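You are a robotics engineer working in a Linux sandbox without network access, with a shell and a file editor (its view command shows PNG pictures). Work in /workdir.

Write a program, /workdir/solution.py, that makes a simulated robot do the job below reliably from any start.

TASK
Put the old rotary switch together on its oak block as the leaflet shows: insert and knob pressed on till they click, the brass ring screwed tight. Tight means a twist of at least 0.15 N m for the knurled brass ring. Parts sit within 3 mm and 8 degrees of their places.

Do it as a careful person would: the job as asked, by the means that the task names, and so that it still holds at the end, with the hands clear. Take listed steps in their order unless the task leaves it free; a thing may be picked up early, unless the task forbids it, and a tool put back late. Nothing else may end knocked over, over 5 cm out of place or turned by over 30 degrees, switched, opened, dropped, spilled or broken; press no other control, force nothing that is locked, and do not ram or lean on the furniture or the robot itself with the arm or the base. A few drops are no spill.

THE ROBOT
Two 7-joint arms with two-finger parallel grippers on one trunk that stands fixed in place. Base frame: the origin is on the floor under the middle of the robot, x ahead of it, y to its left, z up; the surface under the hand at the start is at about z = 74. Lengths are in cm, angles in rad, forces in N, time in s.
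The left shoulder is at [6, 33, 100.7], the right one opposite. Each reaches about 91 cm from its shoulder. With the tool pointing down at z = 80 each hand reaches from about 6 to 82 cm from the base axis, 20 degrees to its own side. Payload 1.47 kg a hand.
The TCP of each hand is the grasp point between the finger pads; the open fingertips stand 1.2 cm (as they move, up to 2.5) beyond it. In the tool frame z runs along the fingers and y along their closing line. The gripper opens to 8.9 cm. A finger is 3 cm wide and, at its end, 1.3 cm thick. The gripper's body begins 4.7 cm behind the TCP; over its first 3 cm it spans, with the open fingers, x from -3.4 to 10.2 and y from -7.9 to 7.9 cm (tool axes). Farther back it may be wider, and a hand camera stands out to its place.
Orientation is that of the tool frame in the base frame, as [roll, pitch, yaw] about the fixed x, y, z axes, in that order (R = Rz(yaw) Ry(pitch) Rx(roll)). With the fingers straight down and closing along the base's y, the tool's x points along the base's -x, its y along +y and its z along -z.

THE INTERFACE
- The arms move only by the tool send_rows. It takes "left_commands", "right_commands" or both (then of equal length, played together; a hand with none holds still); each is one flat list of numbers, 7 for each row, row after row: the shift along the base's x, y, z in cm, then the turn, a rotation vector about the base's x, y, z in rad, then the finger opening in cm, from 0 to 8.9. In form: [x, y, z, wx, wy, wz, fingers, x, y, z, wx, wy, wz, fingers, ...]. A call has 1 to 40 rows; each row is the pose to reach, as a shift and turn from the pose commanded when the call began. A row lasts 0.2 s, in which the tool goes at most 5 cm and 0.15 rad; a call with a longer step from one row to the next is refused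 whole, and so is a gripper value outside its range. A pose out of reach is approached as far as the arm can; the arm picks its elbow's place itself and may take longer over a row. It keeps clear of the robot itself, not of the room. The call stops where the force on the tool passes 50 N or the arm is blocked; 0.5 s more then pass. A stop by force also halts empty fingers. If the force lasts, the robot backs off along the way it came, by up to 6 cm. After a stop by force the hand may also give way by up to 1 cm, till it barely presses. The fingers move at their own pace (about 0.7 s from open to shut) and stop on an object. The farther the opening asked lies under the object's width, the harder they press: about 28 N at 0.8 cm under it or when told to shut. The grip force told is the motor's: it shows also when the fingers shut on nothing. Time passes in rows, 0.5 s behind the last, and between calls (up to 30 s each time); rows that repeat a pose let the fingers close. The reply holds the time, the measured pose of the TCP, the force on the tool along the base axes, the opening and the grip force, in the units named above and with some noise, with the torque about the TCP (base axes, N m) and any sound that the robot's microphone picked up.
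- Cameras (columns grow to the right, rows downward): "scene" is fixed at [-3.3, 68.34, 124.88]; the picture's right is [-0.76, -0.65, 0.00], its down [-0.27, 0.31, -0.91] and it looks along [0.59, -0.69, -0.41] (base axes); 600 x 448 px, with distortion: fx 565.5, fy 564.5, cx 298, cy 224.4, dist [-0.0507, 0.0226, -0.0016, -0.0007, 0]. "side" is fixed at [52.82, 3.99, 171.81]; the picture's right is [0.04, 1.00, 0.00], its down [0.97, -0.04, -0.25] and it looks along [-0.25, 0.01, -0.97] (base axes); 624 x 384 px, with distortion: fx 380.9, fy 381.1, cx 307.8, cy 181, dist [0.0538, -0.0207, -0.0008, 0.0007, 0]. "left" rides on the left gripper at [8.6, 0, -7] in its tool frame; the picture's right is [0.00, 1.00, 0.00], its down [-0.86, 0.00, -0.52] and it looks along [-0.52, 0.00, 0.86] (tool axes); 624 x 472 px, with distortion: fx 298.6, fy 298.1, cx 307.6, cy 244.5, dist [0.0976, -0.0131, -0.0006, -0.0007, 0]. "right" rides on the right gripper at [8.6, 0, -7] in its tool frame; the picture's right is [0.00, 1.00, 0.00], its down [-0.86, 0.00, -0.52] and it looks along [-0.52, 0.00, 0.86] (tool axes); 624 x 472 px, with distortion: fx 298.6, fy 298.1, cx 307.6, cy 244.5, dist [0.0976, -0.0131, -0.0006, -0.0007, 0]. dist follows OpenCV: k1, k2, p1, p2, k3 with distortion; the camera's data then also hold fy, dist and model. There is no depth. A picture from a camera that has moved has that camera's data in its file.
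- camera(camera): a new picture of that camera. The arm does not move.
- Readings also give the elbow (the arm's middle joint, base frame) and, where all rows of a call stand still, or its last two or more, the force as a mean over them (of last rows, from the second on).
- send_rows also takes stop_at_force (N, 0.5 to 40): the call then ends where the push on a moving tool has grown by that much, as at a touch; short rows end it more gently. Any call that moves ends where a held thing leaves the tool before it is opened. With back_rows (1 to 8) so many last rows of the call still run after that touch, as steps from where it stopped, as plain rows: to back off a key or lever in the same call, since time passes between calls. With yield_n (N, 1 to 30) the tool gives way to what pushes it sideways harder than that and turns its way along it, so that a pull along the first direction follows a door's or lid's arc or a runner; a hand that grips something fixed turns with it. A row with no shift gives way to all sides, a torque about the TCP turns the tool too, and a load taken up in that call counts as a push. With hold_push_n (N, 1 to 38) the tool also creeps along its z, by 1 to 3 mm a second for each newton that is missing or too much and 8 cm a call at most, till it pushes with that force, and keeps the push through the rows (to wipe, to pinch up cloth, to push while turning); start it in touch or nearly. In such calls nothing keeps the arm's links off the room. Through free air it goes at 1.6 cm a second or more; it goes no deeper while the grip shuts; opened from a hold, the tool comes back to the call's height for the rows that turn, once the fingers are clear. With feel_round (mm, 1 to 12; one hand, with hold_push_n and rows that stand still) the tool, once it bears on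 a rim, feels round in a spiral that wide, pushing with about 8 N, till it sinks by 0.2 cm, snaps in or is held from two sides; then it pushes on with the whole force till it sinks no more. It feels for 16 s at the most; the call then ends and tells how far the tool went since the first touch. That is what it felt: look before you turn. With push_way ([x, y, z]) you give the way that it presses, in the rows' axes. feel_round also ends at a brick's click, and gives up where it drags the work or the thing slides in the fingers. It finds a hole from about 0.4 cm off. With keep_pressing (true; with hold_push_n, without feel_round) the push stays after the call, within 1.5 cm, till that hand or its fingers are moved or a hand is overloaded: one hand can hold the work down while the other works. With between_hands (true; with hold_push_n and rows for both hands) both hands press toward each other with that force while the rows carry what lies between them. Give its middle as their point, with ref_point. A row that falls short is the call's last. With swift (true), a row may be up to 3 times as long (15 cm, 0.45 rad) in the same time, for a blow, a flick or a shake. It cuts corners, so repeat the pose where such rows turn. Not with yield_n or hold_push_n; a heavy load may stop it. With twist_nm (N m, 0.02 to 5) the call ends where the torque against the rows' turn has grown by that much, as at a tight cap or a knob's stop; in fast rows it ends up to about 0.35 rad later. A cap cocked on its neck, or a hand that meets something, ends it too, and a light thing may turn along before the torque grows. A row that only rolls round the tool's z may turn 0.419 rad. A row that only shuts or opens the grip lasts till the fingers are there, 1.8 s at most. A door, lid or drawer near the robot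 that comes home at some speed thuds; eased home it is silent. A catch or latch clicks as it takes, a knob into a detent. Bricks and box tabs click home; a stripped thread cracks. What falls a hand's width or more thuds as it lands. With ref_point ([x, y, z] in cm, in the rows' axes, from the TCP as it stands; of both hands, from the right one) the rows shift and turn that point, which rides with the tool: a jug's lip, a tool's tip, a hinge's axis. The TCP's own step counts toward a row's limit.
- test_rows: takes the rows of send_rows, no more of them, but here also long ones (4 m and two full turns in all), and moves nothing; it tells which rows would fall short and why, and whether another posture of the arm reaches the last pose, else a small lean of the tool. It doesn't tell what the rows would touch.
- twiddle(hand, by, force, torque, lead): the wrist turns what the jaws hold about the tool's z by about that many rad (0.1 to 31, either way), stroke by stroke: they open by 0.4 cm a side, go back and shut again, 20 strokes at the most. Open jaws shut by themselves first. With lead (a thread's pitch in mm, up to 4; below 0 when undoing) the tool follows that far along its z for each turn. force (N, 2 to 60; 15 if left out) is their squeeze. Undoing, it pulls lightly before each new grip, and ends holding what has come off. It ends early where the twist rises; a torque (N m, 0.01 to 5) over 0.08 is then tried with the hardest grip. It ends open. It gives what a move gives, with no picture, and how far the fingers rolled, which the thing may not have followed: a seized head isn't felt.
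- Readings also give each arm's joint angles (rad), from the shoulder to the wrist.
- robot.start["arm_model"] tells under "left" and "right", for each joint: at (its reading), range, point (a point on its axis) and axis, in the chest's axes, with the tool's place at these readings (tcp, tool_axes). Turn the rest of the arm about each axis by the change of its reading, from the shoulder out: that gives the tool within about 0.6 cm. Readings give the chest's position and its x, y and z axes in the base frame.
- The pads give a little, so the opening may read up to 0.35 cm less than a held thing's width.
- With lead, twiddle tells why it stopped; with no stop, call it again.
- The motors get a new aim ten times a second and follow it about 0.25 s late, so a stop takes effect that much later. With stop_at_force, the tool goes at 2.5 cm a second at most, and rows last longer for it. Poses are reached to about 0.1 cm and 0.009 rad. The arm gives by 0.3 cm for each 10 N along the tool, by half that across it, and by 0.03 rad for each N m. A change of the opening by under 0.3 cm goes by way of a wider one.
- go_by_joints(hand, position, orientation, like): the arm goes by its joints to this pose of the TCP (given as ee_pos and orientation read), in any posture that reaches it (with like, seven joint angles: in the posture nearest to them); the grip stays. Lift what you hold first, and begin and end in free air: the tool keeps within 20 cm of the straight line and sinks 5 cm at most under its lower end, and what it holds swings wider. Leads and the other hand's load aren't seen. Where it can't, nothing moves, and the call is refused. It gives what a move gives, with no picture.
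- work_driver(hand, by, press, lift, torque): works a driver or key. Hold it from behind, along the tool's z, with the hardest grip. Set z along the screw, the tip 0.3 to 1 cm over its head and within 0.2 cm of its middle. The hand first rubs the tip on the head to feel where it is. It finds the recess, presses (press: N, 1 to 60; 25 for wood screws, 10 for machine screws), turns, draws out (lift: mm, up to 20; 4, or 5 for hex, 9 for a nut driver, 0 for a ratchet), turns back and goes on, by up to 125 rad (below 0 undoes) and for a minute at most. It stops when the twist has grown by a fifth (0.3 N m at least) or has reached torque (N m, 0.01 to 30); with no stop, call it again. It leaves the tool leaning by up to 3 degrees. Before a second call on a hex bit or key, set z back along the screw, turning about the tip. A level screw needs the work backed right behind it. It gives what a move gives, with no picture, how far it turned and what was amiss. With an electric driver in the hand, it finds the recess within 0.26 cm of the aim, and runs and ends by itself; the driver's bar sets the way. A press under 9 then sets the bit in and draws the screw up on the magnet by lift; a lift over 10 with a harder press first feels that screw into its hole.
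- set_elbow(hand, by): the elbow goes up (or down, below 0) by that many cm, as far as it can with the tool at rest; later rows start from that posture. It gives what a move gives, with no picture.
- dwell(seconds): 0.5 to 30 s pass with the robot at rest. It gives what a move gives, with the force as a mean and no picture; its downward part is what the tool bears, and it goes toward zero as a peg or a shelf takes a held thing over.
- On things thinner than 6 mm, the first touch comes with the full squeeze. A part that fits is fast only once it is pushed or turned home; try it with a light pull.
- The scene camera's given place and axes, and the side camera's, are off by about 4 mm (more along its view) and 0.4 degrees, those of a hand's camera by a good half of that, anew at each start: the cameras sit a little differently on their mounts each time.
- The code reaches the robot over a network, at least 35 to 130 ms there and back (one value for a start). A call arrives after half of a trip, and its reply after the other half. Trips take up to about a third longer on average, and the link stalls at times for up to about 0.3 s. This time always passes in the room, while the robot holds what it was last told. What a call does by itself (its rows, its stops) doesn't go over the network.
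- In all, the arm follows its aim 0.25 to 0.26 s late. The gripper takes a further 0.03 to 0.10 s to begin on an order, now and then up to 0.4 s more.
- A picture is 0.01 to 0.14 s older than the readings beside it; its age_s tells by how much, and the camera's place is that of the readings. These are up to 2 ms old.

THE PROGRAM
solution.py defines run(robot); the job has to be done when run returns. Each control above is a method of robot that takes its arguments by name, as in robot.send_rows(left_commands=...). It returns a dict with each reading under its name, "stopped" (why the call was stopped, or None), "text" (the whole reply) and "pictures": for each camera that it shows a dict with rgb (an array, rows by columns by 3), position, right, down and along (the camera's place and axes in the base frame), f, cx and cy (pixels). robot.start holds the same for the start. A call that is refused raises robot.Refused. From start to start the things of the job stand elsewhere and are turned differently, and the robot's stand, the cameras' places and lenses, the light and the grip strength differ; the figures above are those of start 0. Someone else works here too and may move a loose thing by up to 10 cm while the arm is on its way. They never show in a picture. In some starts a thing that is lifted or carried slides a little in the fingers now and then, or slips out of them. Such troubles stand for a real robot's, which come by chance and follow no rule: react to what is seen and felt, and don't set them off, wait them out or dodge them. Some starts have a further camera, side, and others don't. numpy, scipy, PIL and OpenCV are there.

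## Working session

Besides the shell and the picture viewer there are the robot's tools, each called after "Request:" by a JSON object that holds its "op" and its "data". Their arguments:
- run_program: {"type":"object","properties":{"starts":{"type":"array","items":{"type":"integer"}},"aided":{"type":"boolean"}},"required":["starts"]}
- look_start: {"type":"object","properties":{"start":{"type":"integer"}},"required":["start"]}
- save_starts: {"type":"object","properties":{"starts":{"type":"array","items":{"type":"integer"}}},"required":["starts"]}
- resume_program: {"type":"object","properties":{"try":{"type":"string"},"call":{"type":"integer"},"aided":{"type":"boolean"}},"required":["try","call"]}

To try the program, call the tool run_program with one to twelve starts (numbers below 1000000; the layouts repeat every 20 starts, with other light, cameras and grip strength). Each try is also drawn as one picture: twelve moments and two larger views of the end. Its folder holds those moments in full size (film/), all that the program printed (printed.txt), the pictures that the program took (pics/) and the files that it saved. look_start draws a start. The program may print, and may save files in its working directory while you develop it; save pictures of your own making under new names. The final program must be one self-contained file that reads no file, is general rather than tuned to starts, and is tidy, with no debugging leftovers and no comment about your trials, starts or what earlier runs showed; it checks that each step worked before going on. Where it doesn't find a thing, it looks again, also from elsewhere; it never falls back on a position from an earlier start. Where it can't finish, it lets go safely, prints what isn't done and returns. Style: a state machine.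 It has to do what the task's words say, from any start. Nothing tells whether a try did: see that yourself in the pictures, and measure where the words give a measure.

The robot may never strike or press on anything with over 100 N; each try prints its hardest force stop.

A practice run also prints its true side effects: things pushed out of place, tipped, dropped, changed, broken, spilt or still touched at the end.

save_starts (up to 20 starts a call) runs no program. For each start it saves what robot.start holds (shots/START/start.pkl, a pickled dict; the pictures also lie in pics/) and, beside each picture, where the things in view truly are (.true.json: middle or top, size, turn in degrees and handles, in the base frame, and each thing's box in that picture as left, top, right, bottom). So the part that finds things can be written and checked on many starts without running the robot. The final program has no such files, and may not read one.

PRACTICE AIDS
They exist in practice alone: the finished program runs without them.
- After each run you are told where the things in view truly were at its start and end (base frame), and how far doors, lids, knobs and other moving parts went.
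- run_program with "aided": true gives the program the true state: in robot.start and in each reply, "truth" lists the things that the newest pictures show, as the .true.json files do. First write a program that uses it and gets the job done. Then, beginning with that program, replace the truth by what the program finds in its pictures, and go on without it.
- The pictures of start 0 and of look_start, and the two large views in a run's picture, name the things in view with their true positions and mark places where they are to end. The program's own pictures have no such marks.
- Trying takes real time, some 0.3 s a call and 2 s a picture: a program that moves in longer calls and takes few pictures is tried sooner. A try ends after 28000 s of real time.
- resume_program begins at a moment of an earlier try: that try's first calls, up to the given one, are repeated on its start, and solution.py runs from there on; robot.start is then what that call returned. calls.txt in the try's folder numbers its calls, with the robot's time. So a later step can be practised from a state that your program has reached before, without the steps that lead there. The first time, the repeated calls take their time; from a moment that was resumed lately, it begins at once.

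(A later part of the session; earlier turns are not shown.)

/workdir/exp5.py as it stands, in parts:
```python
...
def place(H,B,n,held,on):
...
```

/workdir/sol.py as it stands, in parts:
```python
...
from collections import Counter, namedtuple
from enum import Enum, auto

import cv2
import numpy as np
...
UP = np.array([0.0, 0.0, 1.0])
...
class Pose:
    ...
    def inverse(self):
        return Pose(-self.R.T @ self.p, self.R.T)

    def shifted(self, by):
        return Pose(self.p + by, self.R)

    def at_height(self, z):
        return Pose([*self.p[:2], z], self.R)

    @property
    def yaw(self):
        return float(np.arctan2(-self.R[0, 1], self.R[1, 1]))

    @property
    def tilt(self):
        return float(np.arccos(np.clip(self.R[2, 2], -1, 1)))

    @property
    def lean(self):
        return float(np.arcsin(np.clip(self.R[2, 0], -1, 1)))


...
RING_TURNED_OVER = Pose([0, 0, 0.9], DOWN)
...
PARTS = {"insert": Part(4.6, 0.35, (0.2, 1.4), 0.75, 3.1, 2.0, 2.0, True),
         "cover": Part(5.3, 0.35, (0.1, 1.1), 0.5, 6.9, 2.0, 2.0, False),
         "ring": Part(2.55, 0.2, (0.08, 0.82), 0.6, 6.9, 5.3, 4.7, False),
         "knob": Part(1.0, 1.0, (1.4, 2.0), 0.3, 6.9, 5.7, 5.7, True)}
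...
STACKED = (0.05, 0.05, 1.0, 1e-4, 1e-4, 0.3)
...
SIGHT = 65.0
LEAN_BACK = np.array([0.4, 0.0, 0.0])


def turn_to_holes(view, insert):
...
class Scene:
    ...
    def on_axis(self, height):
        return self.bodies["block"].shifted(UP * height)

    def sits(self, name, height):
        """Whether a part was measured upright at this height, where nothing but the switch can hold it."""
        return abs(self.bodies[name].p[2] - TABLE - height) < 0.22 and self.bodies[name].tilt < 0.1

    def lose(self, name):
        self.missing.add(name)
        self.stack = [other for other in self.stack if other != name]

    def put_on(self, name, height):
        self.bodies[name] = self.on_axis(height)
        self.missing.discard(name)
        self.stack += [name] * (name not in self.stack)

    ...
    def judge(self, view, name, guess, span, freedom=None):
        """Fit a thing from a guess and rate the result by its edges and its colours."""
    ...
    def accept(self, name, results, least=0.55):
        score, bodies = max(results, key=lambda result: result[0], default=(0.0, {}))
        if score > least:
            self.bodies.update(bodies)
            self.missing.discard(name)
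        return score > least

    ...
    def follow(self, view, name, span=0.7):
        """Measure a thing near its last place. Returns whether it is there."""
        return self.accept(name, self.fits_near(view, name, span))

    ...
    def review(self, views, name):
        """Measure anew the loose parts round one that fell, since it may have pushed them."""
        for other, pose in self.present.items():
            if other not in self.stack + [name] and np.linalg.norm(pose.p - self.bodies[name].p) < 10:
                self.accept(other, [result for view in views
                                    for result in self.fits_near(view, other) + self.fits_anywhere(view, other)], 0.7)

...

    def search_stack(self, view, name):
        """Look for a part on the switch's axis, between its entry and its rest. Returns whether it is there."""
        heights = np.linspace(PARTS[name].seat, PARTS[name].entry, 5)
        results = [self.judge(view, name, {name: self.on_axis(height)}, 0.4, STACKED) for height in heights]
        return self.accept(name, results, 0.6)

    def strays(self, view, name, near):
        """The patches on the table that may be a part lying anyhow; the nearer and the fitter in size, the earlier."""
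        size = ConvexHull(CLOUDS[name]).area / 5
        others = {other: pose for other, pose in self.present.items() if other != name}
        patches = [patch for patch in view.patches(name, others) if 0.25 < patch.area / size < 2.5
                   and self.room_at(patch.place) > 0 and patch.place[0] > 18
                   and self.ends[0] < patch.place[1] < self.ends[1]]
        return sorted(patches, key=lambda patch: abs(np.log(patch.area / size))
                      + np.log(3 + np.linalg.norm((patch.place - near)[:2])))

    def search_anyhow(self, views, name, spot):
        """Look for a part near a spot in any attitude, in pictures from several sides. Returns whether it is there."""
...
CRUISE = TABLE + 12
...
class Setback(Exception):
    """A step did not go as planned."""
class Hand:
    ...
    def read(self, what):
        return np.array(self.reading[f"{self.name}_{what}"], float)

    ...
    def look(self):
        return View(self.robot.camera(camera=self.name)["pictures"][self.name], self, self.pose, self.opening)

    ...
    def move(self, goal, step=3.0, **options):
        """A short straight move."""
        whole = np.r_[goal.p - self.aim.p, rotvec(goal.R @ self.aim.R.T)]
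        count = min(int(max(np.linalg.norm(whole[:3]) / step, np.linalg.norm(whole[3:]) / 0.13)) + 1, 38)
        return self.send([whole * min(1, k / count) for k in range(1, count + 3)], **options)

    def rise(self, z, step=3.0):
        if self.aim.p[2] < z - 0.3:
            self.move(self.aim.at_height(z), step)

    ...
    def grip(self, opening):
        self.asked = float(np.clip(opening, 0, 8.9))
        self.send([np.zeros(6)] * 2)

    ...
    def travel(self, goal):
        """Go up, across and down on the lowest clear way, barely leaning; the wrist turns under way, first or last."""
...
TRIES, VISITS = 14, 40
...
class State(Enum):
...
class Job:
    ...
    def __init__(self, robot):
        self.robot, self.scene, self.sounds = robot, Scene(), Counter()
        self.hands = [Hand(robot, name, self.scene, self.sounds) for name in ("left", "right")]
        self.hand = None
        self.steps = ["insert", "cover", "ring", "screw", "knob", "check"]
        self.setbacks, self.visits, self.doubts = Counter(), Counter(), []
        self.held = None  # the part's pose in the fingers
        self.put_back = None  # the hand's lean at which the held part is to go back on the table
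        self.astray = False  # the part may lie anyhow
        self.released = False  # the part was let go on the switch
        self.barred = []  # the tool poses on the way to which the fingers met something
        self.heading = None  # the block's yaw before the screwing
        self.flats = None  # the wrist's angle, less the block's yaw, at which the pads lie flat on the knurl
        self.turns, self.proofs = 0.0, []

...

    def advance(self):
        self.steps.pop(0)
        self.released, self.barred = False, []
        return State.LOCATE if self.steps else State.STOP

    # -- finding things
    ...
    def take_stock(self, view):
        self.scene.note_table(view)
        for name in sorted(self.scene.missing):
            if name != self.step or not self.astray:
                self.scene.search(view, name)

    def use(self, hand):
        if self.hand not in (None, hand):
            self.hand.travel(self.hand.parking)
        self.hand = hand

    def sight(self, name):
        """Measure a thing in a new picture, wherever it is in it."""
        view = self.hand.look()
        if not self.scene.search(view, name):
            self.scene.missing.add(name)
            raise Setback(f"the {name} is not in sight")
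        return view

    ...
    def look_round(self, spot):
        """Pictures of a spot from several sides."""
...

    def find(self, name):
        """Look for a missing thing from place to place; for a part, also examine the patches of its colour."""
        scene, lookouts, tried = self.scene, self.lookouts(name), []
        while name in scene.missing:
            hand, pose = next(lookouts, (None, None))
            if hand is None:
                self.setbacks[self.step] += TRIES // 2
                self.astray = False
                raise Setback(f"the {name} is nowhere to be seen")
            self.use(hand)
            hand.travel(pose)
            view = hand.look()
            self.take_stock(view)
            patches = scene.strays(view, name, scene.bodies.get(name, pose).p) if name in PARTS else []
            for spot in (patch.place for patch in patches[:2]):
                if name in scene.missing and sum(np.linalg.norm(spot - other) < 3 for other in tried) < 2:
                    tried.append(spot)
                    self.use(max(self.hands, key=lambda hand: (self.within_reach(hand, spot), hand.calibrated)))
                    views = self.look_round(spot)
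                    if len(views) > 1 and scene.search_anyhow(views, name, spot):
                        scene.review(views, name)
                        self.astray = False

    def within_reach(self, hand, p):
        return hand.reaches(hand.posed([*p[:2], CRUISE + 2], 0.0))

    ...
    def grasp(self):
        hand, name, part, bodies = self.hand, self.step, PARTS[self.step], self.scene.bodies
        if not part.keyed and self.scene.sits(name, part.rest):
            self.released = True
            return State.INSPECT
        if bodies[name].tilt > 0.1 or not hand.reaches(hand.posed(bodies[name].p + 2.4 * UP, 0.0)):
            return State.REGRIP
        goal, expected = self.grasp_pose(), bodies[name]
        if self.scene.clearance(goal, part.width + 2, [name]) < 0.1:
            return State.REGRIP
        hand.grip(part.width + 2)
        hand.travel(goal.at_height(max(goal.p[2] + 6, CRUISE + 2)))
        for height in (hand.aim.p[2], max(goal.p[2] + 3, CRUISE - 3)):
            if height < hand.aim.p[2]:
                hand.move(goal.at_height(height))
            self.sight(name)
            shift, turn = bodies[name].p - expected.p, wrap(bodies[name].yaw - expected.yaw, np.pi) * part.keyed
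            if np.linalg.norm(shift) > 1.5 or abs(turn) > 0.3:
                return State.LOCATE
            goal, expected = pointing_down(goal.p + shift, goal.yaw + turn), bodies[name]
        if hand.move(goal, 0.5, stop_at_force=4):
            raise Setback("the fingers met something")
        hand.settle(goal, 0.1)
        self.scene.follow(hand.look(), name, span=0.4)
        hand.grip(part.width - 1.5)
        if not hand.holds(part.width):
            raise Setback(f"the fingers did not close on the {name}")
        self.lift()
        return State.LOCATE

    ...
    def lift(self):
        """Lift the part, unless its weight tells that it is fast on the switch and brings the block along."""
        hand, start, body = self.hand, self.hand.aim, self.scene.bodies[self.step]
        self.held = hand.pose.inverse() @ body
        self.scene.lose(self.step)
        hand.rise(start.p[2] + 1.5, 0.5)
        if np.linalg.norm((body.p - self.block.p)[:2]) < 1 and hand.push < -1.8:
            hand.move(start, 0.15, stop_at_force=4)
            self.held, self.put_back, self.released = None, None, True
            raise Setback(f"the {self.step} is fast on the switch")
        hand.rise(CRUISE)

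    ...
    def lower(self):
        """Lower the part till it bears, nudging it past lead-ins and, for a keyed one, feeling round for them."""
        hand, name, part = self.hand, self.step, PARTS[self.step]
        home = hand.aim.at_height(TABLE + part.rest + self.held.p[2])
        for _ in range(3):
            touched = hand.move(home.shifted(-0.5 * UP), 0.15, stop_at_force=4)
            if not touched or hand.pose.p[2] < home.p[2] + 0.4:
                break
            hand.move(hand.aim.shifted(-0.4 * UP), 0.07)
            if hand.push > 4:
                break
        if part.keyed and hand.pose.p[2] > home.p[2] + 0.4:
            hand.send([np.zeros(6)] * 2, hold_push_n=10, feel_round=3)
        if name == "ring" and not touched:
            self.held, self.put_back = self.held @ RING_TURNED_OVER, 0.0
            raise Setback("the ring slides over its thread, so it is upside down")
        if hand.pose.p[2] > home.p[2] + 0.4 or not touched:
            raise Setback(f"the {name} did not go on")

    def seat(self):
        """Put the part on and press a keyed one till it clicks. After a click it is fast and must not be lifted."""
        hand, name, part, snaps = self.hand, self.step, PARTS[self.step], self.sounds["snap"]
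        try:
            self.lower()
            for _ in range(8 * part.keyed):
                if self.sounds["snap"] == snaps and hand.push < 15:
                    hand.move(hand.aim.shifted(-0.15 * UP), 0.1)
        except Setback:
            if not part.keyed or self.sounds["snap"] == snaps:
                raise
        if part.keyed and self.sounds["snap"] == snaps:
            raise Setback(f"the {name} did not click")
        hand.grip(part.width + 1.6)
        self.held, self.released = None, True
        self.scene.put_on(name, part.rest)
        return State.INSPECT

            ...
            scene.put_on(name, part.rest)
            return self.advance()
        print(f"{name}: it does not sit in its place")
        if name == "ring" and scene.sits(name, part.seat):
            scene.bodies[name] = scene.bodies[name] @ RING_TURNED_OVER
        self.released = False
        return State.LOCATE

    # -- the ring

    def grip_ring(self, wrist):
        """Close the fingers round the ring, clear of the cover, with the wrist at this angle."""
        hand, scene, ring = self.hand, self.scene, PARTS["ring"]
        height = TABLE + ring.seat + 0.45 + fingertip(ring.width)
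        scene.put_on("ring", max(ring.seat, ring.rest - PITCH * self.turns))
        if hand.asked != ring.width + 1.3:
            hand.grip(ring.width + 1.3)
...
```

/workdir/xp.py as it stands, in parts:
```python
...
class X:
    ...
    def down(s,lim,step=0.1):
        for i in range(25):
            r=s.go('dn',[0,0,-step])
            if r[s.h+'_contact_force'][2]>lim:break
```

```bash
cd /workdir && python - <<'E'
def sub(f,a,b):
    s=open(f).read();assert s.count(a)==1,(f,a,s.count(a))
    open(f,'w').write(s.replace(a,b))
def between(f,a,b,new):
    s=open(f).read();i=s.index(a);j=s.index(b,i);open(f,'w').write(s[:i]+new+s[j:])
C='src/c_scene.py';J='src/e_job.py'
sub(C,'''    def sits(self, name, height):''','''    def off_axis(self, p):
        return float(np.linalg.norm((p - self.bodies["block"].p)[:2]))

    def sits(self, name, height):''')
between(C,'    def search_stack','    def strays','''    def search_stack(self, views, name):
        """Look for a part on the switch's axis, between its entry and its seat. Returns whether most views show it."""
        heights, results = np.linspace(PARTS[name].seat, PARTS[name].entry, 5), []
        for view in views:
            fits = [self.judge(view, name, {name: self.on_axis(height)}, 0.4, STACKED) for height in heights]
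            results.append(max(fits, key=SCORE))
        return self.accept(name, sorted(results, key=SCORE)[:len(views) // 2 + 1], 0.6)

''')
sub(C,'max(results, key=lambda result: result[0], default','max(results, key=SCORE, default')
sub(C,'LEAN_BACK = np.array([0.4, 0.0, 0.0])\n','LEAN_BACK = np.array([0.4, 0.0, 0.0])\nSCORE = itemgetter(0)\n')
sub('src/a_geometry.py','from enum import Enum, auto\n','from enum import Enum, auto\nfrom operator import itemgetter\n')
between(J,'    def find(self, name):','    def within_reach','''    def examine(self, name, spot):
        """Look for a part from several sides: on the switch if that is near the spot, else lying anyhow."""
        scene, views = self.scene, self.look_round(spot)
        if len(views) < 2:
            return
        at_switch = scene.off_axis(spot) < 6 and any([scene.follow(view, "block") for view in views])
        if at_switch and scene.search_stack(views, name) or scene.search_anyhow(views, name, spot):
            scene.review(views, name)
            self.astray = False

    def find(self, name):
        """Look for a missing thing from place to place; for a part, also examine the patches of its colour."""
        scene, lookouts, tried = self.scene, self.lookouts(name), []
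        if name in PARTS and name in scene.missing and self.astray and scene.off_axis(scene.bodies[name].p) < 3:
            self.examine(name, self.block.p + 4 * UP)
        while name in scene.missing:
            hand, pose = next(lookouts, (None, None))
            if hand is None:
                self.setbacks[self.step] += TRIES // 2
                self.astray = False
                raise Setback(f"the {name} is nowhere to be seen")
            self.use(hand)
            hand.travel(pose)
            view = hand.look()
            self.take_stock(view)
            patches = scene.strays(view, name, scene.bodies.get(name, pose).p) if name in PARTS else []
            for spot in (patch.place for patch in patches[:2]):
                if name in scene.missing and sum(np.linalg.norm(spot - other) < 3 for other in tried) < 2:
                    tried.append(spot)
                    self.use(max(self.hands, key=lambda hand: (self.within_reach(hand, spot), hand.calibrated)))
                    self.examine(name, spot)

''')
sub(J,'''        self.heading = None  # the block's yaw''','''        self.snaps = 0  # the snaps heard before the part was lifted
        self.heading = None  # the block's yaw''')
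sub(J,'''    @property
    def block(self):''','''    @property
    def clicked(self):
        return self.sounds["snap"] > self.snaps

    @property
    def block(self):''')
sub(J,'''    def advance(self):
        self.steps.pop(0)
''','''    def advance(self):
        if self.step in PARTS:
            self.scene.put_on(self.step, PARTS[self.step].rest)
        self.steps.pop(0)
''')
sub(J,'''        hand, name, part, bodies = self.hand, self.step, PARTS[self.step], self.scene.bodies
        if not part.keyed and self.scene.sits(name, part.rest):
            self.released = True
            return State.INSPECT
''','''        """Take the part from above, unless it is found in its place. A ring down by the cover is upside down."""
        hand, name, part, bodies = self.hand, self.step, PARTS[self.step], self.scene.bodies
        if self.scene.sits(name, part.rest) and (self.clicked or not part.keyed):
            return self.advance()
        if name == "ring" and self.scene.sits(name, part.seat):
            bodies[name] = bodies[name] @ RING_TURNED_OVER
''')
sub(J,'''        self.held = hand.pose.inverse() @ body
        self.scene.lose(self.step)
        hand.rise(start.p[2] + 1.5, 0.5)
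        if np.linalg.norm((body.p - self.block.p)[:2]) < 1 and''','''        self.held, self.snaps = hand.pose.inverse() @ body, self.sounds["snap"]
        self.scene.lose(self.step)
        hand.rise(start.p[2] + 1.5, 0.5)
        if self.scene.off_axis(body.p) < 1 and''')
between(J,'        hand, name, part, snaps = self.hand','    # -- the ring','''        hand, name, part = self.hand, self.step, PARTS[self.step]
        try:
            self.lower()
            for _ in range(8 * part.keyed):
                if not self.clicked and hand.push < 15:
                    hand.move(hand.aim.shifted(-0.15 * UP), 0.1)
        except Setback:
            if not (part.keyed and self.clicked):
                raise
        if part.keyed and not self.clicked:
            raise Setback(f"the {name} did not click")
        hand.grip(part.width + 1.6)
        self.held, self.released = None, True
        self.scene.put_on(name, part.rest)
        return State.INSPECT

    def inspect(self):
        """See that the part sits where it should; if this picture leaves a doubt, it will be sought from all sides."""
        name, part, scene = self.step, PARTS[self.step], self.scene
        self.hand.rise(CRUISE + 1)
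        scene.put_on(name, part.rest)
        if scene.search_stack([self.sight("block")], name) and scene.sits(name, part.rest):
            return self.advance()
        self.released = False
        raise Setback(f"the {name} is not seen in its place")

''')
E
./build.sh; python lint.py; diff <(cat src_063/[a-e]_*.py) sol.py | head -330
```

```text
undefined set()
never read {'CHECK'}
long [] lines 1595
9a10
> from operator import itemgetter
542a544
> SIGHT = 65.0
543a546
> SCORE = itemgetter(0)
580a584,586
>     def off_axis(self, p):
>         return float(np.linalg.norm((p - self.bodies["block"].p)[:2]))
> 
653c659
<         score, bodies = max(results, key=lambda result: result[0], default=(0.0, {}))
---
>         score, bodies = max(results, key=SCORE, default=(0.0, {}))
669c675
<         """Good fits of a thing that stands on the table, from all over the picture."""
---
>         """Good fits of a thing that stands on the table, from all over the picture but for what is too far to tell."""
685,686c691,693
<             results = [result for result in results if self.gap_to_block([result[1][name].p + UP]) > 0.5]
<         return [result for result in results if result[0] > 0.7]
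---
>             results = [result for result in results if self.gap([result[1][name].p + UP]) > 0.5]
>         return [(score, bodies) for score, bodies in results
>                 if score > 0.7 and np.linalg.norm(bodies[name].p - view.camera.p) < SIGHT]
699,707c706,724
<     def gap_to_block(self, points):
<         local = self.bodies["block"].inverse()(points)
<         return min(piece.distance(local).min() for piece in SHAPES["block"] if piece.solid)
< 
<     def search_stack(self, view, name):
<         """Look for a part on the switch's axis, between its entry and its rest. Returns whether it is there."""
<         heights = np.linspace(PARTS[name].seat, PARTS[name].entry, 5)
<         results = [self.judge(view, name, {name: self.on_axis(height)}, 0.4, STACKED) for height in heights]
<         return self.accept(name, results, 0.6)
---
>     def review(self, views, name):
>         """Measure anew the loose parts round one that fell, since it may have pushed them."""
>         for other, pose in self.present.items():
>             if other not in self.stack + [name] and np.linalg.norm(pose.p - self.bodies[name].p) < 10:
>                 self.accept(other, [result for view in views
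>                                     for result in self.fits_near(view, other) + self.fits_anywhere(view, other)], 0.7)
> 
>     def gap(self, points, names=("block",)):
>         """How far these points are from the named things."""
>         return min(piece.distance(self.bodies[name].inverse()(points)).min()
>                    for name in names for piece in SHAPES[name] if piece.solid)
> 
>     def search_stack(self, views, name):
>         """Look for a part on the switch's axis, between its entry and its seat. Returns whether most views show it."""
>         heights, results = np.linspace(PARTS[name].seat, PARTS[name].entry, 5), []
>         for view in views:
>             fits = [self.judge(view, name, {name: self.on_axis(height)}, 0.4, STACKED) for height in heights]
>             results.append(max(fits, key=SCORE))
>         return self.accept(name, sorted(results, key=SCORE)[:len(views) // 2 + 1], 0.6)
733c750
<             if min(low, self.gap_to_block(cloud)) < -0.5 or low > 0.6 and self.gap_to_block(cloud - UP * low) > 0.5:
---
>             if min(low, self.gap(cloud)) < -0.5 or low > 0.6 and self.gap(cloud - UP * low) > 0.5:
997a1015,1016
>         self.barred = []  # the tool poses on the way to which the fingers met something
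>         self.snaps = 0  # the snaps heard before the part was lifted
1024a1044,1047
>     def clicked(self):
>         return self.sounds["snap"] > self.snaps
> 
>     @property
1028a1052,1053
>         if self.step in PARTS:
>             self.scene.put_on(self.step, PARTS[self.step].rest)
1030c1055
<         self.released = False
---
>         self.released, self.barred = False, []
1088a1114,1123
>     def examine(self, name, spot):
>         """Look for a part from several sides: on the switch if that is near the spot, else lying anyhow."""
>         scene, views = self.scene, self.look_round(spot)
>         if len(views) < 2:
>             return
>         at_switch = scene.off_axis(spot) < 6 and any([scene.follow(view, "block") for view in views])
>         if at_switch and scene.search_stack(views, name) or scene.search_anyhow(views, name, spot):
>             scene.review(views, name)
>             self.astray = False
> 
1091a1127,1128
>         if name in PARTS and name in scene.missing and self.astray and scene.off_axis(scene.bodies[name].p) < 3:
>             self.examine(name, self.block.p + 4 * UP)
1107,1109c1144
<                     views = self.look_round(spot)
<                     if len(views) > 1 and scene.search_anyhow(views, name, spot):
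<                         self.astray = False
---
>                     self.examine(name, spot)
1171a1207
>         """Take the part from above, unless it is found in its place. A ring down by the cover is upside down."""
1172a1209,1212
>         if self.scene.sits(name, part.rest) and (self.clicked or not part.keyed):
>             return self.advance()
>         if name == "ring" and self.scene.sits(name, part.seat):
>             bodies[name] = bodies[name] @ RING_TURNED_OVER
1203c1243,1245
<             if all(self.scene.clearance(pose, width + play, [name]) > 0.1 for pose, play in stages) \
---
>             met = sum(np.linalg.norm(goal.p - bad.p) < 3 and abs(goal.R[:, 1] @ bad.R[:, 1]) > 0.95
>                       for bad in self.barred)
>             if met < 2 and all(self.scene.clearance(pose, width + play, [name]) > 0.1 for pose, play in stages) \
1214a1257
>             self.barred.append(goal)
1224,1227c1267,1274
<         """Pull a part that cannot be taken away from the block, with the shut fingers on its top."""
<         hand, name = self.hand, self.step
<         cloud = self.scene.bodies[name](CLOUDS[name])
<         away = self.block.R[:, 1] * np.sign(self.block.inverse()(cloud.mean(0))[1])
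---
>         """Pull a part that is hemmed in toward free room, with the shut fingers on its top."""
>         hand, name, scene = self.hand, self.step, self.scene
>         cloud, others = scene.bodies[name](CLOUDS[name]), set(scene.present) - {name}
> 
>         def freedom(points):
>             return min(scene.gap(points, others), scene.room_at(points).min(), points[:, 0].min() - 22)
> 
>         away = max(lathe([(1, 0)], facets=16), key=lambda way: sum(freedom(cloud + k * way) for k in (1, 2, 4)))
1230c1277
<         if self.scene.gap_to_block(cloud) < 3 and self.scene.clearance(goal, 0, [name]) > -0.1:
---
>         if scene.gap(cloud, others) < 3 and scene.clearance(goal, 0, [name]) > -0.1:
1238,1239c1285,1287
<         hand = self.hand
<         self.held = hand.pose.inverse() @ self.scene.bodies[self.step]
---
>         """Lift the part, unless its weight tells that it is fast on the switch and brings the block along."""
>         hand, start, body = self.hand, self.hand.aim, self.scene.bodies[self.step]
>         self.held, self.snaps = hand.pose.inverse() @ body, self.sounds["snap"]
1241c1289,1293
<         hand.rise(hand.aim.p[2] + 1.5, 0.5)
---
>         hand.rise(start.p[2] + 1.5, 0.5)
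>         if self.scene.off_axis(body.p) < 1 and hand.push < -1.8:
>             hand.move(start, 0.15, stop_at_force=4)
>             self.held, self.put_back, self.released = None, None, True
>             raise Setback(f"the {self.step} is fast on the switch")
1260c1312
<     def set_down(self):
---
>     def set_down(self, leeway=1.8):
1271,1273c1323,1325
<         hand.move(goal.shifted(2.5 * UP))
<         hand.move(goal.shifted(-0.4 * UP), 0.2, stop_at_force=3)
<         if hand.pose.p[2] > goal.p[2] + 1.8:
---
>         if not hand.move(goal.shifted(2.5 * UP), 0.5, stop_at_force=4):
>             hand.move(goal.shifted(-0.4 * UP), 0.2, stop_at_force=3)
>         if hand.pose.p[2] > goal.p[2] + leeway:
1356c1408
<         hand, name, part, snaps = self.hand, self.step, PARTS[self.step], self.sounds["snap"]
---
>         hand, name, part = self.hand, self.step, PARTS[self.step]
1360c1412
<                 if self.sounds["snap"] == snaps and hand.push < 15:
---
>                 if not self.clicked and hand.push < 15:
1363c1415
<             if not part.keyed or self.sounds["snap"] == snaps:
---
>             if not (part.keyed and self.clicked):
1365c1417
<         if part.keyed and self.sounds["snap"] == snaps:
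---
>         if part.keyed and not self.clicked:
1373c1425
<         """See that the part sits where it should; if one picture leaves a doubt, look from all sides."""
---
>         """See that the part sits where it should; if this picture leaves a doubt, it will be sought from all sides."""
1377,1382c1429
<         if not (scene.search_stack(self.sight("block"), name) and scene.sits(name, part.rest)):
<             scene.lose(name)
<             self.astray = True
<             self.find(name)
<         if scene.sits(name, part.rest):
<             scene.put_on(name, part.rest)
---
>         if scene.search_stack([self.sight("block")], name) and scene.sits(name, part.rest):
1384,1386d1430
<         print(f"{name}: it does not sit in its place")
<         if name == "ring" and scene.sits(name, part.seat):
<             scene.bodies[name] = scene.bodies[name] @ RING_TURNED_OVER
1388c1432
<         return State.LOCATE
---
>         raise Setback(f"the {name} is not seen in its place")
1537,1538c1581,1582
<         """Put down what is held and take the hand away."""
<         for _ in range(3 if self.hand else 0):
---
>         """Put down what is held, at last on whatever bears it, and take the hand away."""
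>         for leeway in (1.8, 1.8, 8) if self.hand else ():
1543c1587
<                     self.set_down()
---
>                     self.set_down(leeway)
```

Request:
{"op": "run_program", "data": {"starts": [428,429,430,431,432,433,434,435,436,437], "aided": true}}

```text
start 428: the program ran to its end; ended at 994 s after 611 calls; force stops 0; side effects: none; picture: runs/073_start428/film.png
truly, at the start (base frame, cm): oak switch block middle [38.9, -19.6, 75.5], turned 52.0 degrees; round switch cover middle [46.6, 1.2, 75.3], turned 136.0 degrees; porcelain switch insert middle [38.3, 13.8, 76.4], turned -161.0 degrees; knurled brass ring middle [57.4, 21.6, 74.4], turned -32.0 degrees; cream wing knob middle [38.7, 0.2, 75.2], turned -114.0 degrees
truly, at the end (base frame, cm): oak switch block middle [39.0, -20.1, 75.5], turned 46.0 degrees; round switch cover middle [36.0, -23.2, 77.4], turned -67.0 degrees; porcelain switch insert middle [36.0, -23.2, 78.5], turned 45.0 degrees; knurled brass ring middle [36.0, -23.2, 79.2], turned -92.0 degrees; cream wing knob middle [36.0, -23.2, 81.0], turned 45.0 degrees; two-hole fuse cover middle [40.0, 61.0, 75.8], turned -8.0 degrees
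insert: the insert is not seen in its place
cover: dropped on purpose, hover
cover: the cover did not go on
ring: dropped on purpose, hover
knob: dropped on purpose, hover
knob: stopped in row 5 (right hand): the held thing left the tool; the commanded pose is now the measured one
The switch is put together.
sounds {'heard': 4, 'snap': 3, 'thud': 1, 'pop': 1} real 1435 sim 994.4 pics 125

start 429: the program ran to its end; ended at 603 s after 412 calls; force stops 0; side effects: none; picture: runs/073_start429/film.png
truly, at the start (base frame, cm): oak switch block middle [53.3, 4.1, 75.5], turned -139.0 degrees; round switch cover middle [39.1, -5.8, 75.3], turned -75.0 degrees; porcelain switch insert middle [37.2, 3.8, 76.4], turned 124.0 degrees; knurled brass ring middle [31.4, -11.6, 74.4], turned -177.0 degrees; cream wing knob middle [30.7, -0.3, 75.2], turned 97.0 degrees; switch leaflet middle [74.5, -8.2, 87.3], turned -95.0 degrees; two-hole fuse cover middle [40.0, 51.0, 75.8], turned -8.0 degrees; porcelain fuse cap middle [54.0, 54.0, 75.6], turned 90.0 degrees
truly, at the end (base frame, cm): oak switch block middle [52.8, 3.9, 75.5], turned -150.0 degrees; round switch cover middle [56.5, 6.1, 77.4], turned -152.0 degrees; porcelain switch insert middle [56.5, 6.1, 78.5], turned 29.0 degrees; knurled brass ring middle [56.5, 6.1, 79.2], turned 160.0 degrees; cream wing knob middle [56.5, 6.1, 81.0], turned -151.0 degrees; two-hole fuse cover middle [40.0, 51.0, 75.8], turned -8.0 degrees; porcelain fuse cap middle [54.0, 54.0, 75.6], turned 90.0 degrees
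insert: stopped in row 5 (left hand): the held thing left the tool; the commanded pose is now the measured one
insert: the insert is not seen in its place
cover: dropped on purpose, hover
ring: dropped on purpose, axis
knob: stopped (left hand): the held thing left the tool; the commanded pose is now the measured one
knob: dropped on purpose, axis
The switch is put together.
sounds {'heard': 4, 'snap': 3, 'pop': 1} real 892 sim 602.8 pics 96

start 430: the program ran to its end; ended at 610 s after 393 calls; force stops 0; side effects: none; picture: runs/073_start430/film.png
truly, at the start (base frame, cm): oak switch block middle [35.2, -3.7, 75.5], turned 163.0 degrees; round switch cover middle [28.5, -18.2, 75.3], turned 52.0 degrees; porcelain switch insert middle [52.9, 12.6, 76.4], turned 77.0 degrees; knurled brass ring middle [44.9, -18.7, 74.4], turned 39.0 degrees; cream wing knob middle [52.2, -18.3, 75.2], turned 146.0 degrees; switch leaflet middle [71.0, -4.8, 87.3], turned -86.0 degrees
truly, at the end (base frame, cm): oak switch block middle [37.1, -3.8, 75.5], turned 149.0 degrees; round switch cover middle [40.8, -6.0, 77.4], turned 91.0 degrees; porcelain switch insert middle [40.8, -6.0, 78.5], turned 149.0 degrees; knurled brass ring middle [40.8, -6.0, 79.2], turned 131.0 degrees; cream wing knob middle [40.8, -6.0, 81.0], turned 149.0 degrees; two-hole fuse cover middle [40.0, 51.0, 75.8], turned -8.0 degrees
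insert: dropped on purpose, axis
cover: dropped on purpose, hover
ring: dropped on purpose, axis
knob: dropped on purpose, hover
The switch is put together.
sounds {'heard': 3, 'snap': 3, 'pop': 1} real 951 sim 609.8 pics 86

start 431: the program ran to its end; ended at 527 s after 337 calls; force stops 0; side effects: none; picture: runs/073_start431/film.png
truly, at the start (base frame, cm): oak switch block middle [39.4, -37.7, 75.5], turned -130.0 degrees; round switch cover middle [53.1, -19.1, 75.3], turned -27.0 degrees; porcelain switch insert middle [41.6, -15.6, 76.4], turned -44.0 degrees; knurled brass ring middle [47.9, -7.2, 74.4], turned 8.0 degrees; cream wing knob middle [66.2, -32.2, 75.2], turned 37.0 degrees; switch leaflet middle [73.1, -3.0, 87.3], turned -98.0 degrees
truly, at the end (base frame, cm): oak switch block middle [39.4, -37.8, 75.5], turned -136.0 degrees; round switch cover middle [42.5, -34.8, 77.4], turned 7.0 degrees; porcelain switch insert middle [42.5, -34.8, 78.5], turned 44.0 degrees; knurled brass ring middle [42.5, -34.8, 79.2], turned 84.0 degrees; cream wing knob middle [42.5, -34.8, 81.0], turned 43.0 degrees; two-hole fuse cover middle [40.0, 41.0, 75.8], turned -8.0 degrees; porcelain fuse cap middle [54.0, 44.0, 75.6], turned 90.0 degrees; slate fuse board middle [44.0, 62.0, 77.1], turned -92.0 degrees
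insert: dropped on purpose, axis
cover: dropped on purpose, axis
ring: dropped on purpose, axis
knob: dropped on purpose, axis
The switch is put together.
sounds {'heard': 3, 'snap': 3, 'pop': 1} real 772 sim 527.2 pics 78

start 432: the program ran to its end; ended at 470 s after 310 calls; force stops 0; side effects: none; picture: runs/073_start432/film.png
truly, at the start (base frame, cm): oak switch block middle [41.3, -16.4, 75.5], turned 61.0 degrees; round switch cover middle [48.2, -33.2, 75.3], turned 60.0 degrees; porcelain switch insert middle [55.4, -13.4, 76.4], turned 7.0 degrees; knurled brass ring middle [58.0, -4.2, 74.4], turned -102.0 degrees; cream wing knob middle [52.2, -5.6, 75.2], turned 131.0 degrees; switch leaflet middle [75.0, -6.9, 87.3], turned -92.0 degrees
truly, at the end (base frame, cm): oak switch block middle [42.0, -16.4, 75.5], turned 52.0 degrees; round switch cover middle [39.4, -19.8, 77.4], turned -14.0 degrees; porcelain switch insert middle [39.4, -19.8, 78.5], turned -128.0 degrees; knurled brass ring middle [39.4, -19.8, 79.2], turned -44.0 degrees; cream wing knob middle [39.4, -19.8, 81.0], turned -127.0 degrees; two-hole fuse cover middle [45.0, 46.0, 75.8], turned -8.0 degrees; porcelain fuse cap middle [59.0, 49.0, 75.6], turned 90.0 degrees
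insert: the insert is not seen in its place
cover: dropped on purpose, axis
ring: dropped on purpose, axis
knob: dropped on purpose, hover
The switch is put together.
sounds {'heard': 3, 'snap': 3, 'pop': 1} real 706 sim 469.5 pics 72

start 433: the program ran to its end; ended at 541 s after 349 calls; force stops 0; side effects: none; picture: runs/073_start433/film.png
truly, at the start (base frame, cm): oak switch block middle [42.9, 10.8, 75.5], turned 121.0 degrees; round switch cover middle [34.2, -13.9, 75.3], turned -86.0 degrees; porcelain switch insert middle [56.1, 10.8, 76.4], turned -43.0 degrees; knurled brass ring middle [30.4, 11.0, 74.4], turned -23.0 degrees; cream wing knob middle [53.0, -13.3, 75.2], turned -33.0 degrees; switch leaflet middle [75.9, 9.1, 87.3], turned -76.0 degrees
truly, at the end (base frame, cm): oak switch block middle [43.5, 10.9, 75.5], turned 113.0 degrees; round switch cover middle [45.2, 6.9, 77.4], turned 65.0 degrees; porcelain switch insert middle [45.2, 6.9, 78.5], turned 114.0 degrees; knurled brass ring middle [45.2, 6.9, 79.2], turned -73.0 degrees; cream wing knob middle [45.2, 6.9, 81.0], turned 114.0 degrees; two-hole fuse cover middle [40.0, 56.0, 75.8], turned -8.0 degrees; porcelain fuse cap middle [54.0, 59.0, 75.6], turned 90.0 degrees
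insert: dropped on purpose, hover
cover: dropped on purpose, axis
ring: dropped on purpose, hover
knob: the knob is not seen in its place
The switch is put together.
sounds {'heard': 2, 'snap': 2} real 813 sim 541.1 pics 78

start 434: the program ran to its end; ended at 1421 s after 927 calls; force stops 0; side effects: none; picture: runs/073_start434/film.png
truly, at the start (base frame, cm): oak switch block middle [34.7, -40.1, 75.5], turned 1.0 degrees; round switch cover middle [27.9, -28.7, 75.3], turned 146.0 degrees; porcelain switch insert middle [32.1, 10.1, 76.4], turned 77.0 degrees; knurled brass ring middle [37.3, -10.4, 74.4], turned 154.0 degrees; cream wing knob middle [40.1, -19.0, 75.2], turned 10.0 degrees; switch leaflet middle [63.5, -16.6, 87.3], turned -75.0 degrees
truly, at the end (base frame, cm): oak switch block middle [34.8, -40.8, 75.5], turned -9.0 degrees; round switch cover middle [30.5, -40.1, 77.4], turned 26.0 degrees; porcelain switch insert middle [30.5, -40.1, 78.5], turned -10.0 degrees; knurled brass ring middle [30.5, -40.1, 79.2], turned -164.0 degrees; cream wing knob middle [23.6, -14.3, 75.2], turned 121.0 degrees; two-hole fuse cover middle [35.0, 41.0, 75.8], turned -8.0 degrees; slate fuse board middle [39.0, 62.0, 77.1], turned -92.0 degrees
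insert: dropped on purpose, axis
cover: dropped on purpose, axis
ring: dropped on purpose, axis
knob: dropped on purpose, hover
knob: it found no way there; nothing moved
knob: the knob is nowhere to be seen
knob: the knob is not in sight
knob: the knob is not in sight
knob: the knob is not in sight
knob: the knob is not in sight
Not done: knob, check
sounds {'heard': 3, 'snap': 2, 'pop': 1} real 1798 sim 1421.1 pics 205

start 435: the program ran to its end; ended at 847 s after 538 calls; force stops 0; side effects: switch knob is still touched; picture: runs/073_start435/film.png
truly, at the start (base frame, cm): oak switch block middle [43.4, 20.3, 75.5], turned -145.0 degrees; round switch cover middle [50.5, 0.1, 75.3], turned -108.0 degrees; porcelain switch insert middle [28.7, -0.9, 76.4], turned 119.0 degrees; knurled brass ring middle [26.1, 15.3, 74.4], turned -115.0 degrees; cream wing knob middle [35.4, -12.1, 75.2], turned -101.0 degrees; switch leaflet middle [70.0, 2.9, 87.3], turned -90.0 degrees; two-hole fuse cover middle [35.0, 56.0, 75.8], turned -8.0 degrees; porcelain fuse cap middle [49.0, 59.0, 75.6], turned 90.0 degrees
truly, at the end (base frame, cm): oak switch block middle [43.4, 20.3, 75.5], turned -151.0 degrees; round switch cover middle [47.1, 22.3, 77.4], turned 172.0 degrees; porcelain switch insert middle [47.2, 22.3, 78.5], turned -152.0 degrees; knurled brass ring middle [47.2, 22.3, 79.2], turned -137.0 degrees; cream wing knob middle [46.0, -4.0, 84.7], turned -116.0 degrees; switch leaflet middle [70.0, 2.9, 87.3], turned -90.0 degrees
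insert: the insert has left the fingers
insert: stopped (left hand): the held thing left the tool; the commanded pose is now the measured one
insert: the insert is not seen in its place
cover: dropped on purpose, hover
ring: the ring is not seen in its place
knob: stopped (left hand): the held thing left the tool; the commanded pose is now the measured one
knob: stopped (left hand): the held thing left the tool; the commanded pose is now the measured one
knob: out of reach
knob: out of reach
knob: out of reach
knob: stopped (left hand): the held thing left the tool; the commanded pose is now the measured one
knob: out of reach
knob: out of reach
knob: stopped in row 14 (left hand): the held thing left the tool; the commanded pose is now the measured one
knob: out of reach
knob: out of reach
knob: out of reach
knob: out of reach
knob: out of reach
Traceback (most recent call last):
  File "solution.py", line 1664, in run
    try:_run0(robot)
        ~~~~~^^^^^^^
  File "solution.py", line 1595, in run
    Job(robot).run()
    ~~~~~~~~~~~~~~^^
  File "solution.py", line 1031, in run
    self.let_go()
    ~~~~~~~~~~~^^
  File "solution.py", line 1587, in let_go
    self.set_down(leeway)
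    ~~~~~~~~~~~~~^^^^^^^^
TypeError: _wrapstate.<locals>._st() takes 1 positional argument but 2 were given

sounds {'heard': 3, 'snap': 1, 'thud': 2} real 1225 sim 847.0 pics 121

start 436: the program ran to its end; ended at 582 s after 381 calls; force stops 0; side effects: none; picture: runs/073_start436/film.png
truly, at the start (base frame, cm): oak switch block middle [33.1, 1.2, 75.5], turned -99.0 degrees; round switch cover middle [38.1, -18.9, 75.3], turned -172.0 degrees; porcelain switch insert middle [47.3, 8.0, 76.4], turned 35.0 degrees; knurled brass ring middle [32.2, 13.0, 74.4], turned 149.0 degrees; cream wing knob middle [42.1, -11.0, 75.2], turned 124.0 degrees; switch leaflet middle [69.9, -1.0, 87.3], turned -83.0 degrees; two-hole fuse cover middle [35.0, 46.0, 75.8], turned -8.0 degrees
truly, at the end (base frame, cm): oak switch block middle [32.8, 1.3, 75.5], turned -103.0 degrees; round switch cover middle [33.8, 5.5, 77.4], turned 130.0 degrees; porcelain switch insert middle [33.8, 5.5, 78.5], turned 77.0 degrees; knurled brass ring middle [33.8, 5.5, 79.2], turned 165.0 degrees; cream wing knob middle [33.8, 5.5, 81.0], turned -103.0 degrees; two-hole fuse cover middle [35.0, 46.0, 75.8], turned -8.0 degrees; porcelain fuse cap middle [49.0, 49.0, 75.6], turned 90.0 degrees; slate fuse board middle [39.0, 67.0, 77.1], turned -92.0 degrees
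insert: dropped on purpose, axis
cover: dropped on purpose, hover
ring: stopped in row 2 (right hand): the held thing left the tool; the commanded pose is now the measured one
ring: dropped on purpose, axis
knob: dropped on purpose, hover
The switch is put together.
sounds {'heard': 2, 'snap': 2} real 863 sim 581.5 pics 88

start 437: the program ran to its end; ended at 486 s after 333 calls; force stops 0; side effects: none; picture: runs/073_start437/film.png
truly, at the start (base frame, cm): oak switch block middle [54.5, -13.3, 75.5], turned -26.0 degrees; round switch cover middle [39.6, -32.5, 75.3], turned -102.0 degrees; porcelain switch insert middle [53.0, 3.7, 76.4], turned -1.0 degrees; knurled brass ring middle [39.1, 6.5, 74.4], turned 97.0 degrees; cream wing knob middle [39.1, -8.2, 75.2], turned 145.0 degrees; switch leaflet middle [79.9, -1.9, 87.3], turned -101.0 degrees; two-hole fuse cover middle [45.0, 46.0, 75.8], turned -8.0 degrees
truly, at the end (base frame, cm): oak switch block middle [54.3, -13.7, 75.5], turned -30.0 degrees; round switch cover middle [50.6, -11.5, 77.4], turned -166.0 degrees; porcelain switch insert middle [50.6, -11.5, 78.5], turned -30.0 degrees; knurled brass ring middle [50.6, -11.5, 79.2], turned 150.0 degrees; cream wing knob middle [50.6, -11.5, 81.0], turned 149.0 degrees; two-hole fuse cover middle [45.0, 46.0, 75.8], turned -8.0 degrees; porcelain fuse cap middle [59.0, 49.0, 75.6], turned 90.0 degrees
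insert: the insert is not seen in its place
cover: dropped on purpose, axis
ring: dropped on purpose, hover
knob: dropped on purpose, hover
The switch is put together.
sounds {'heard': 2, 'snap': 2} real 784 sim 485.5 pics 75
```

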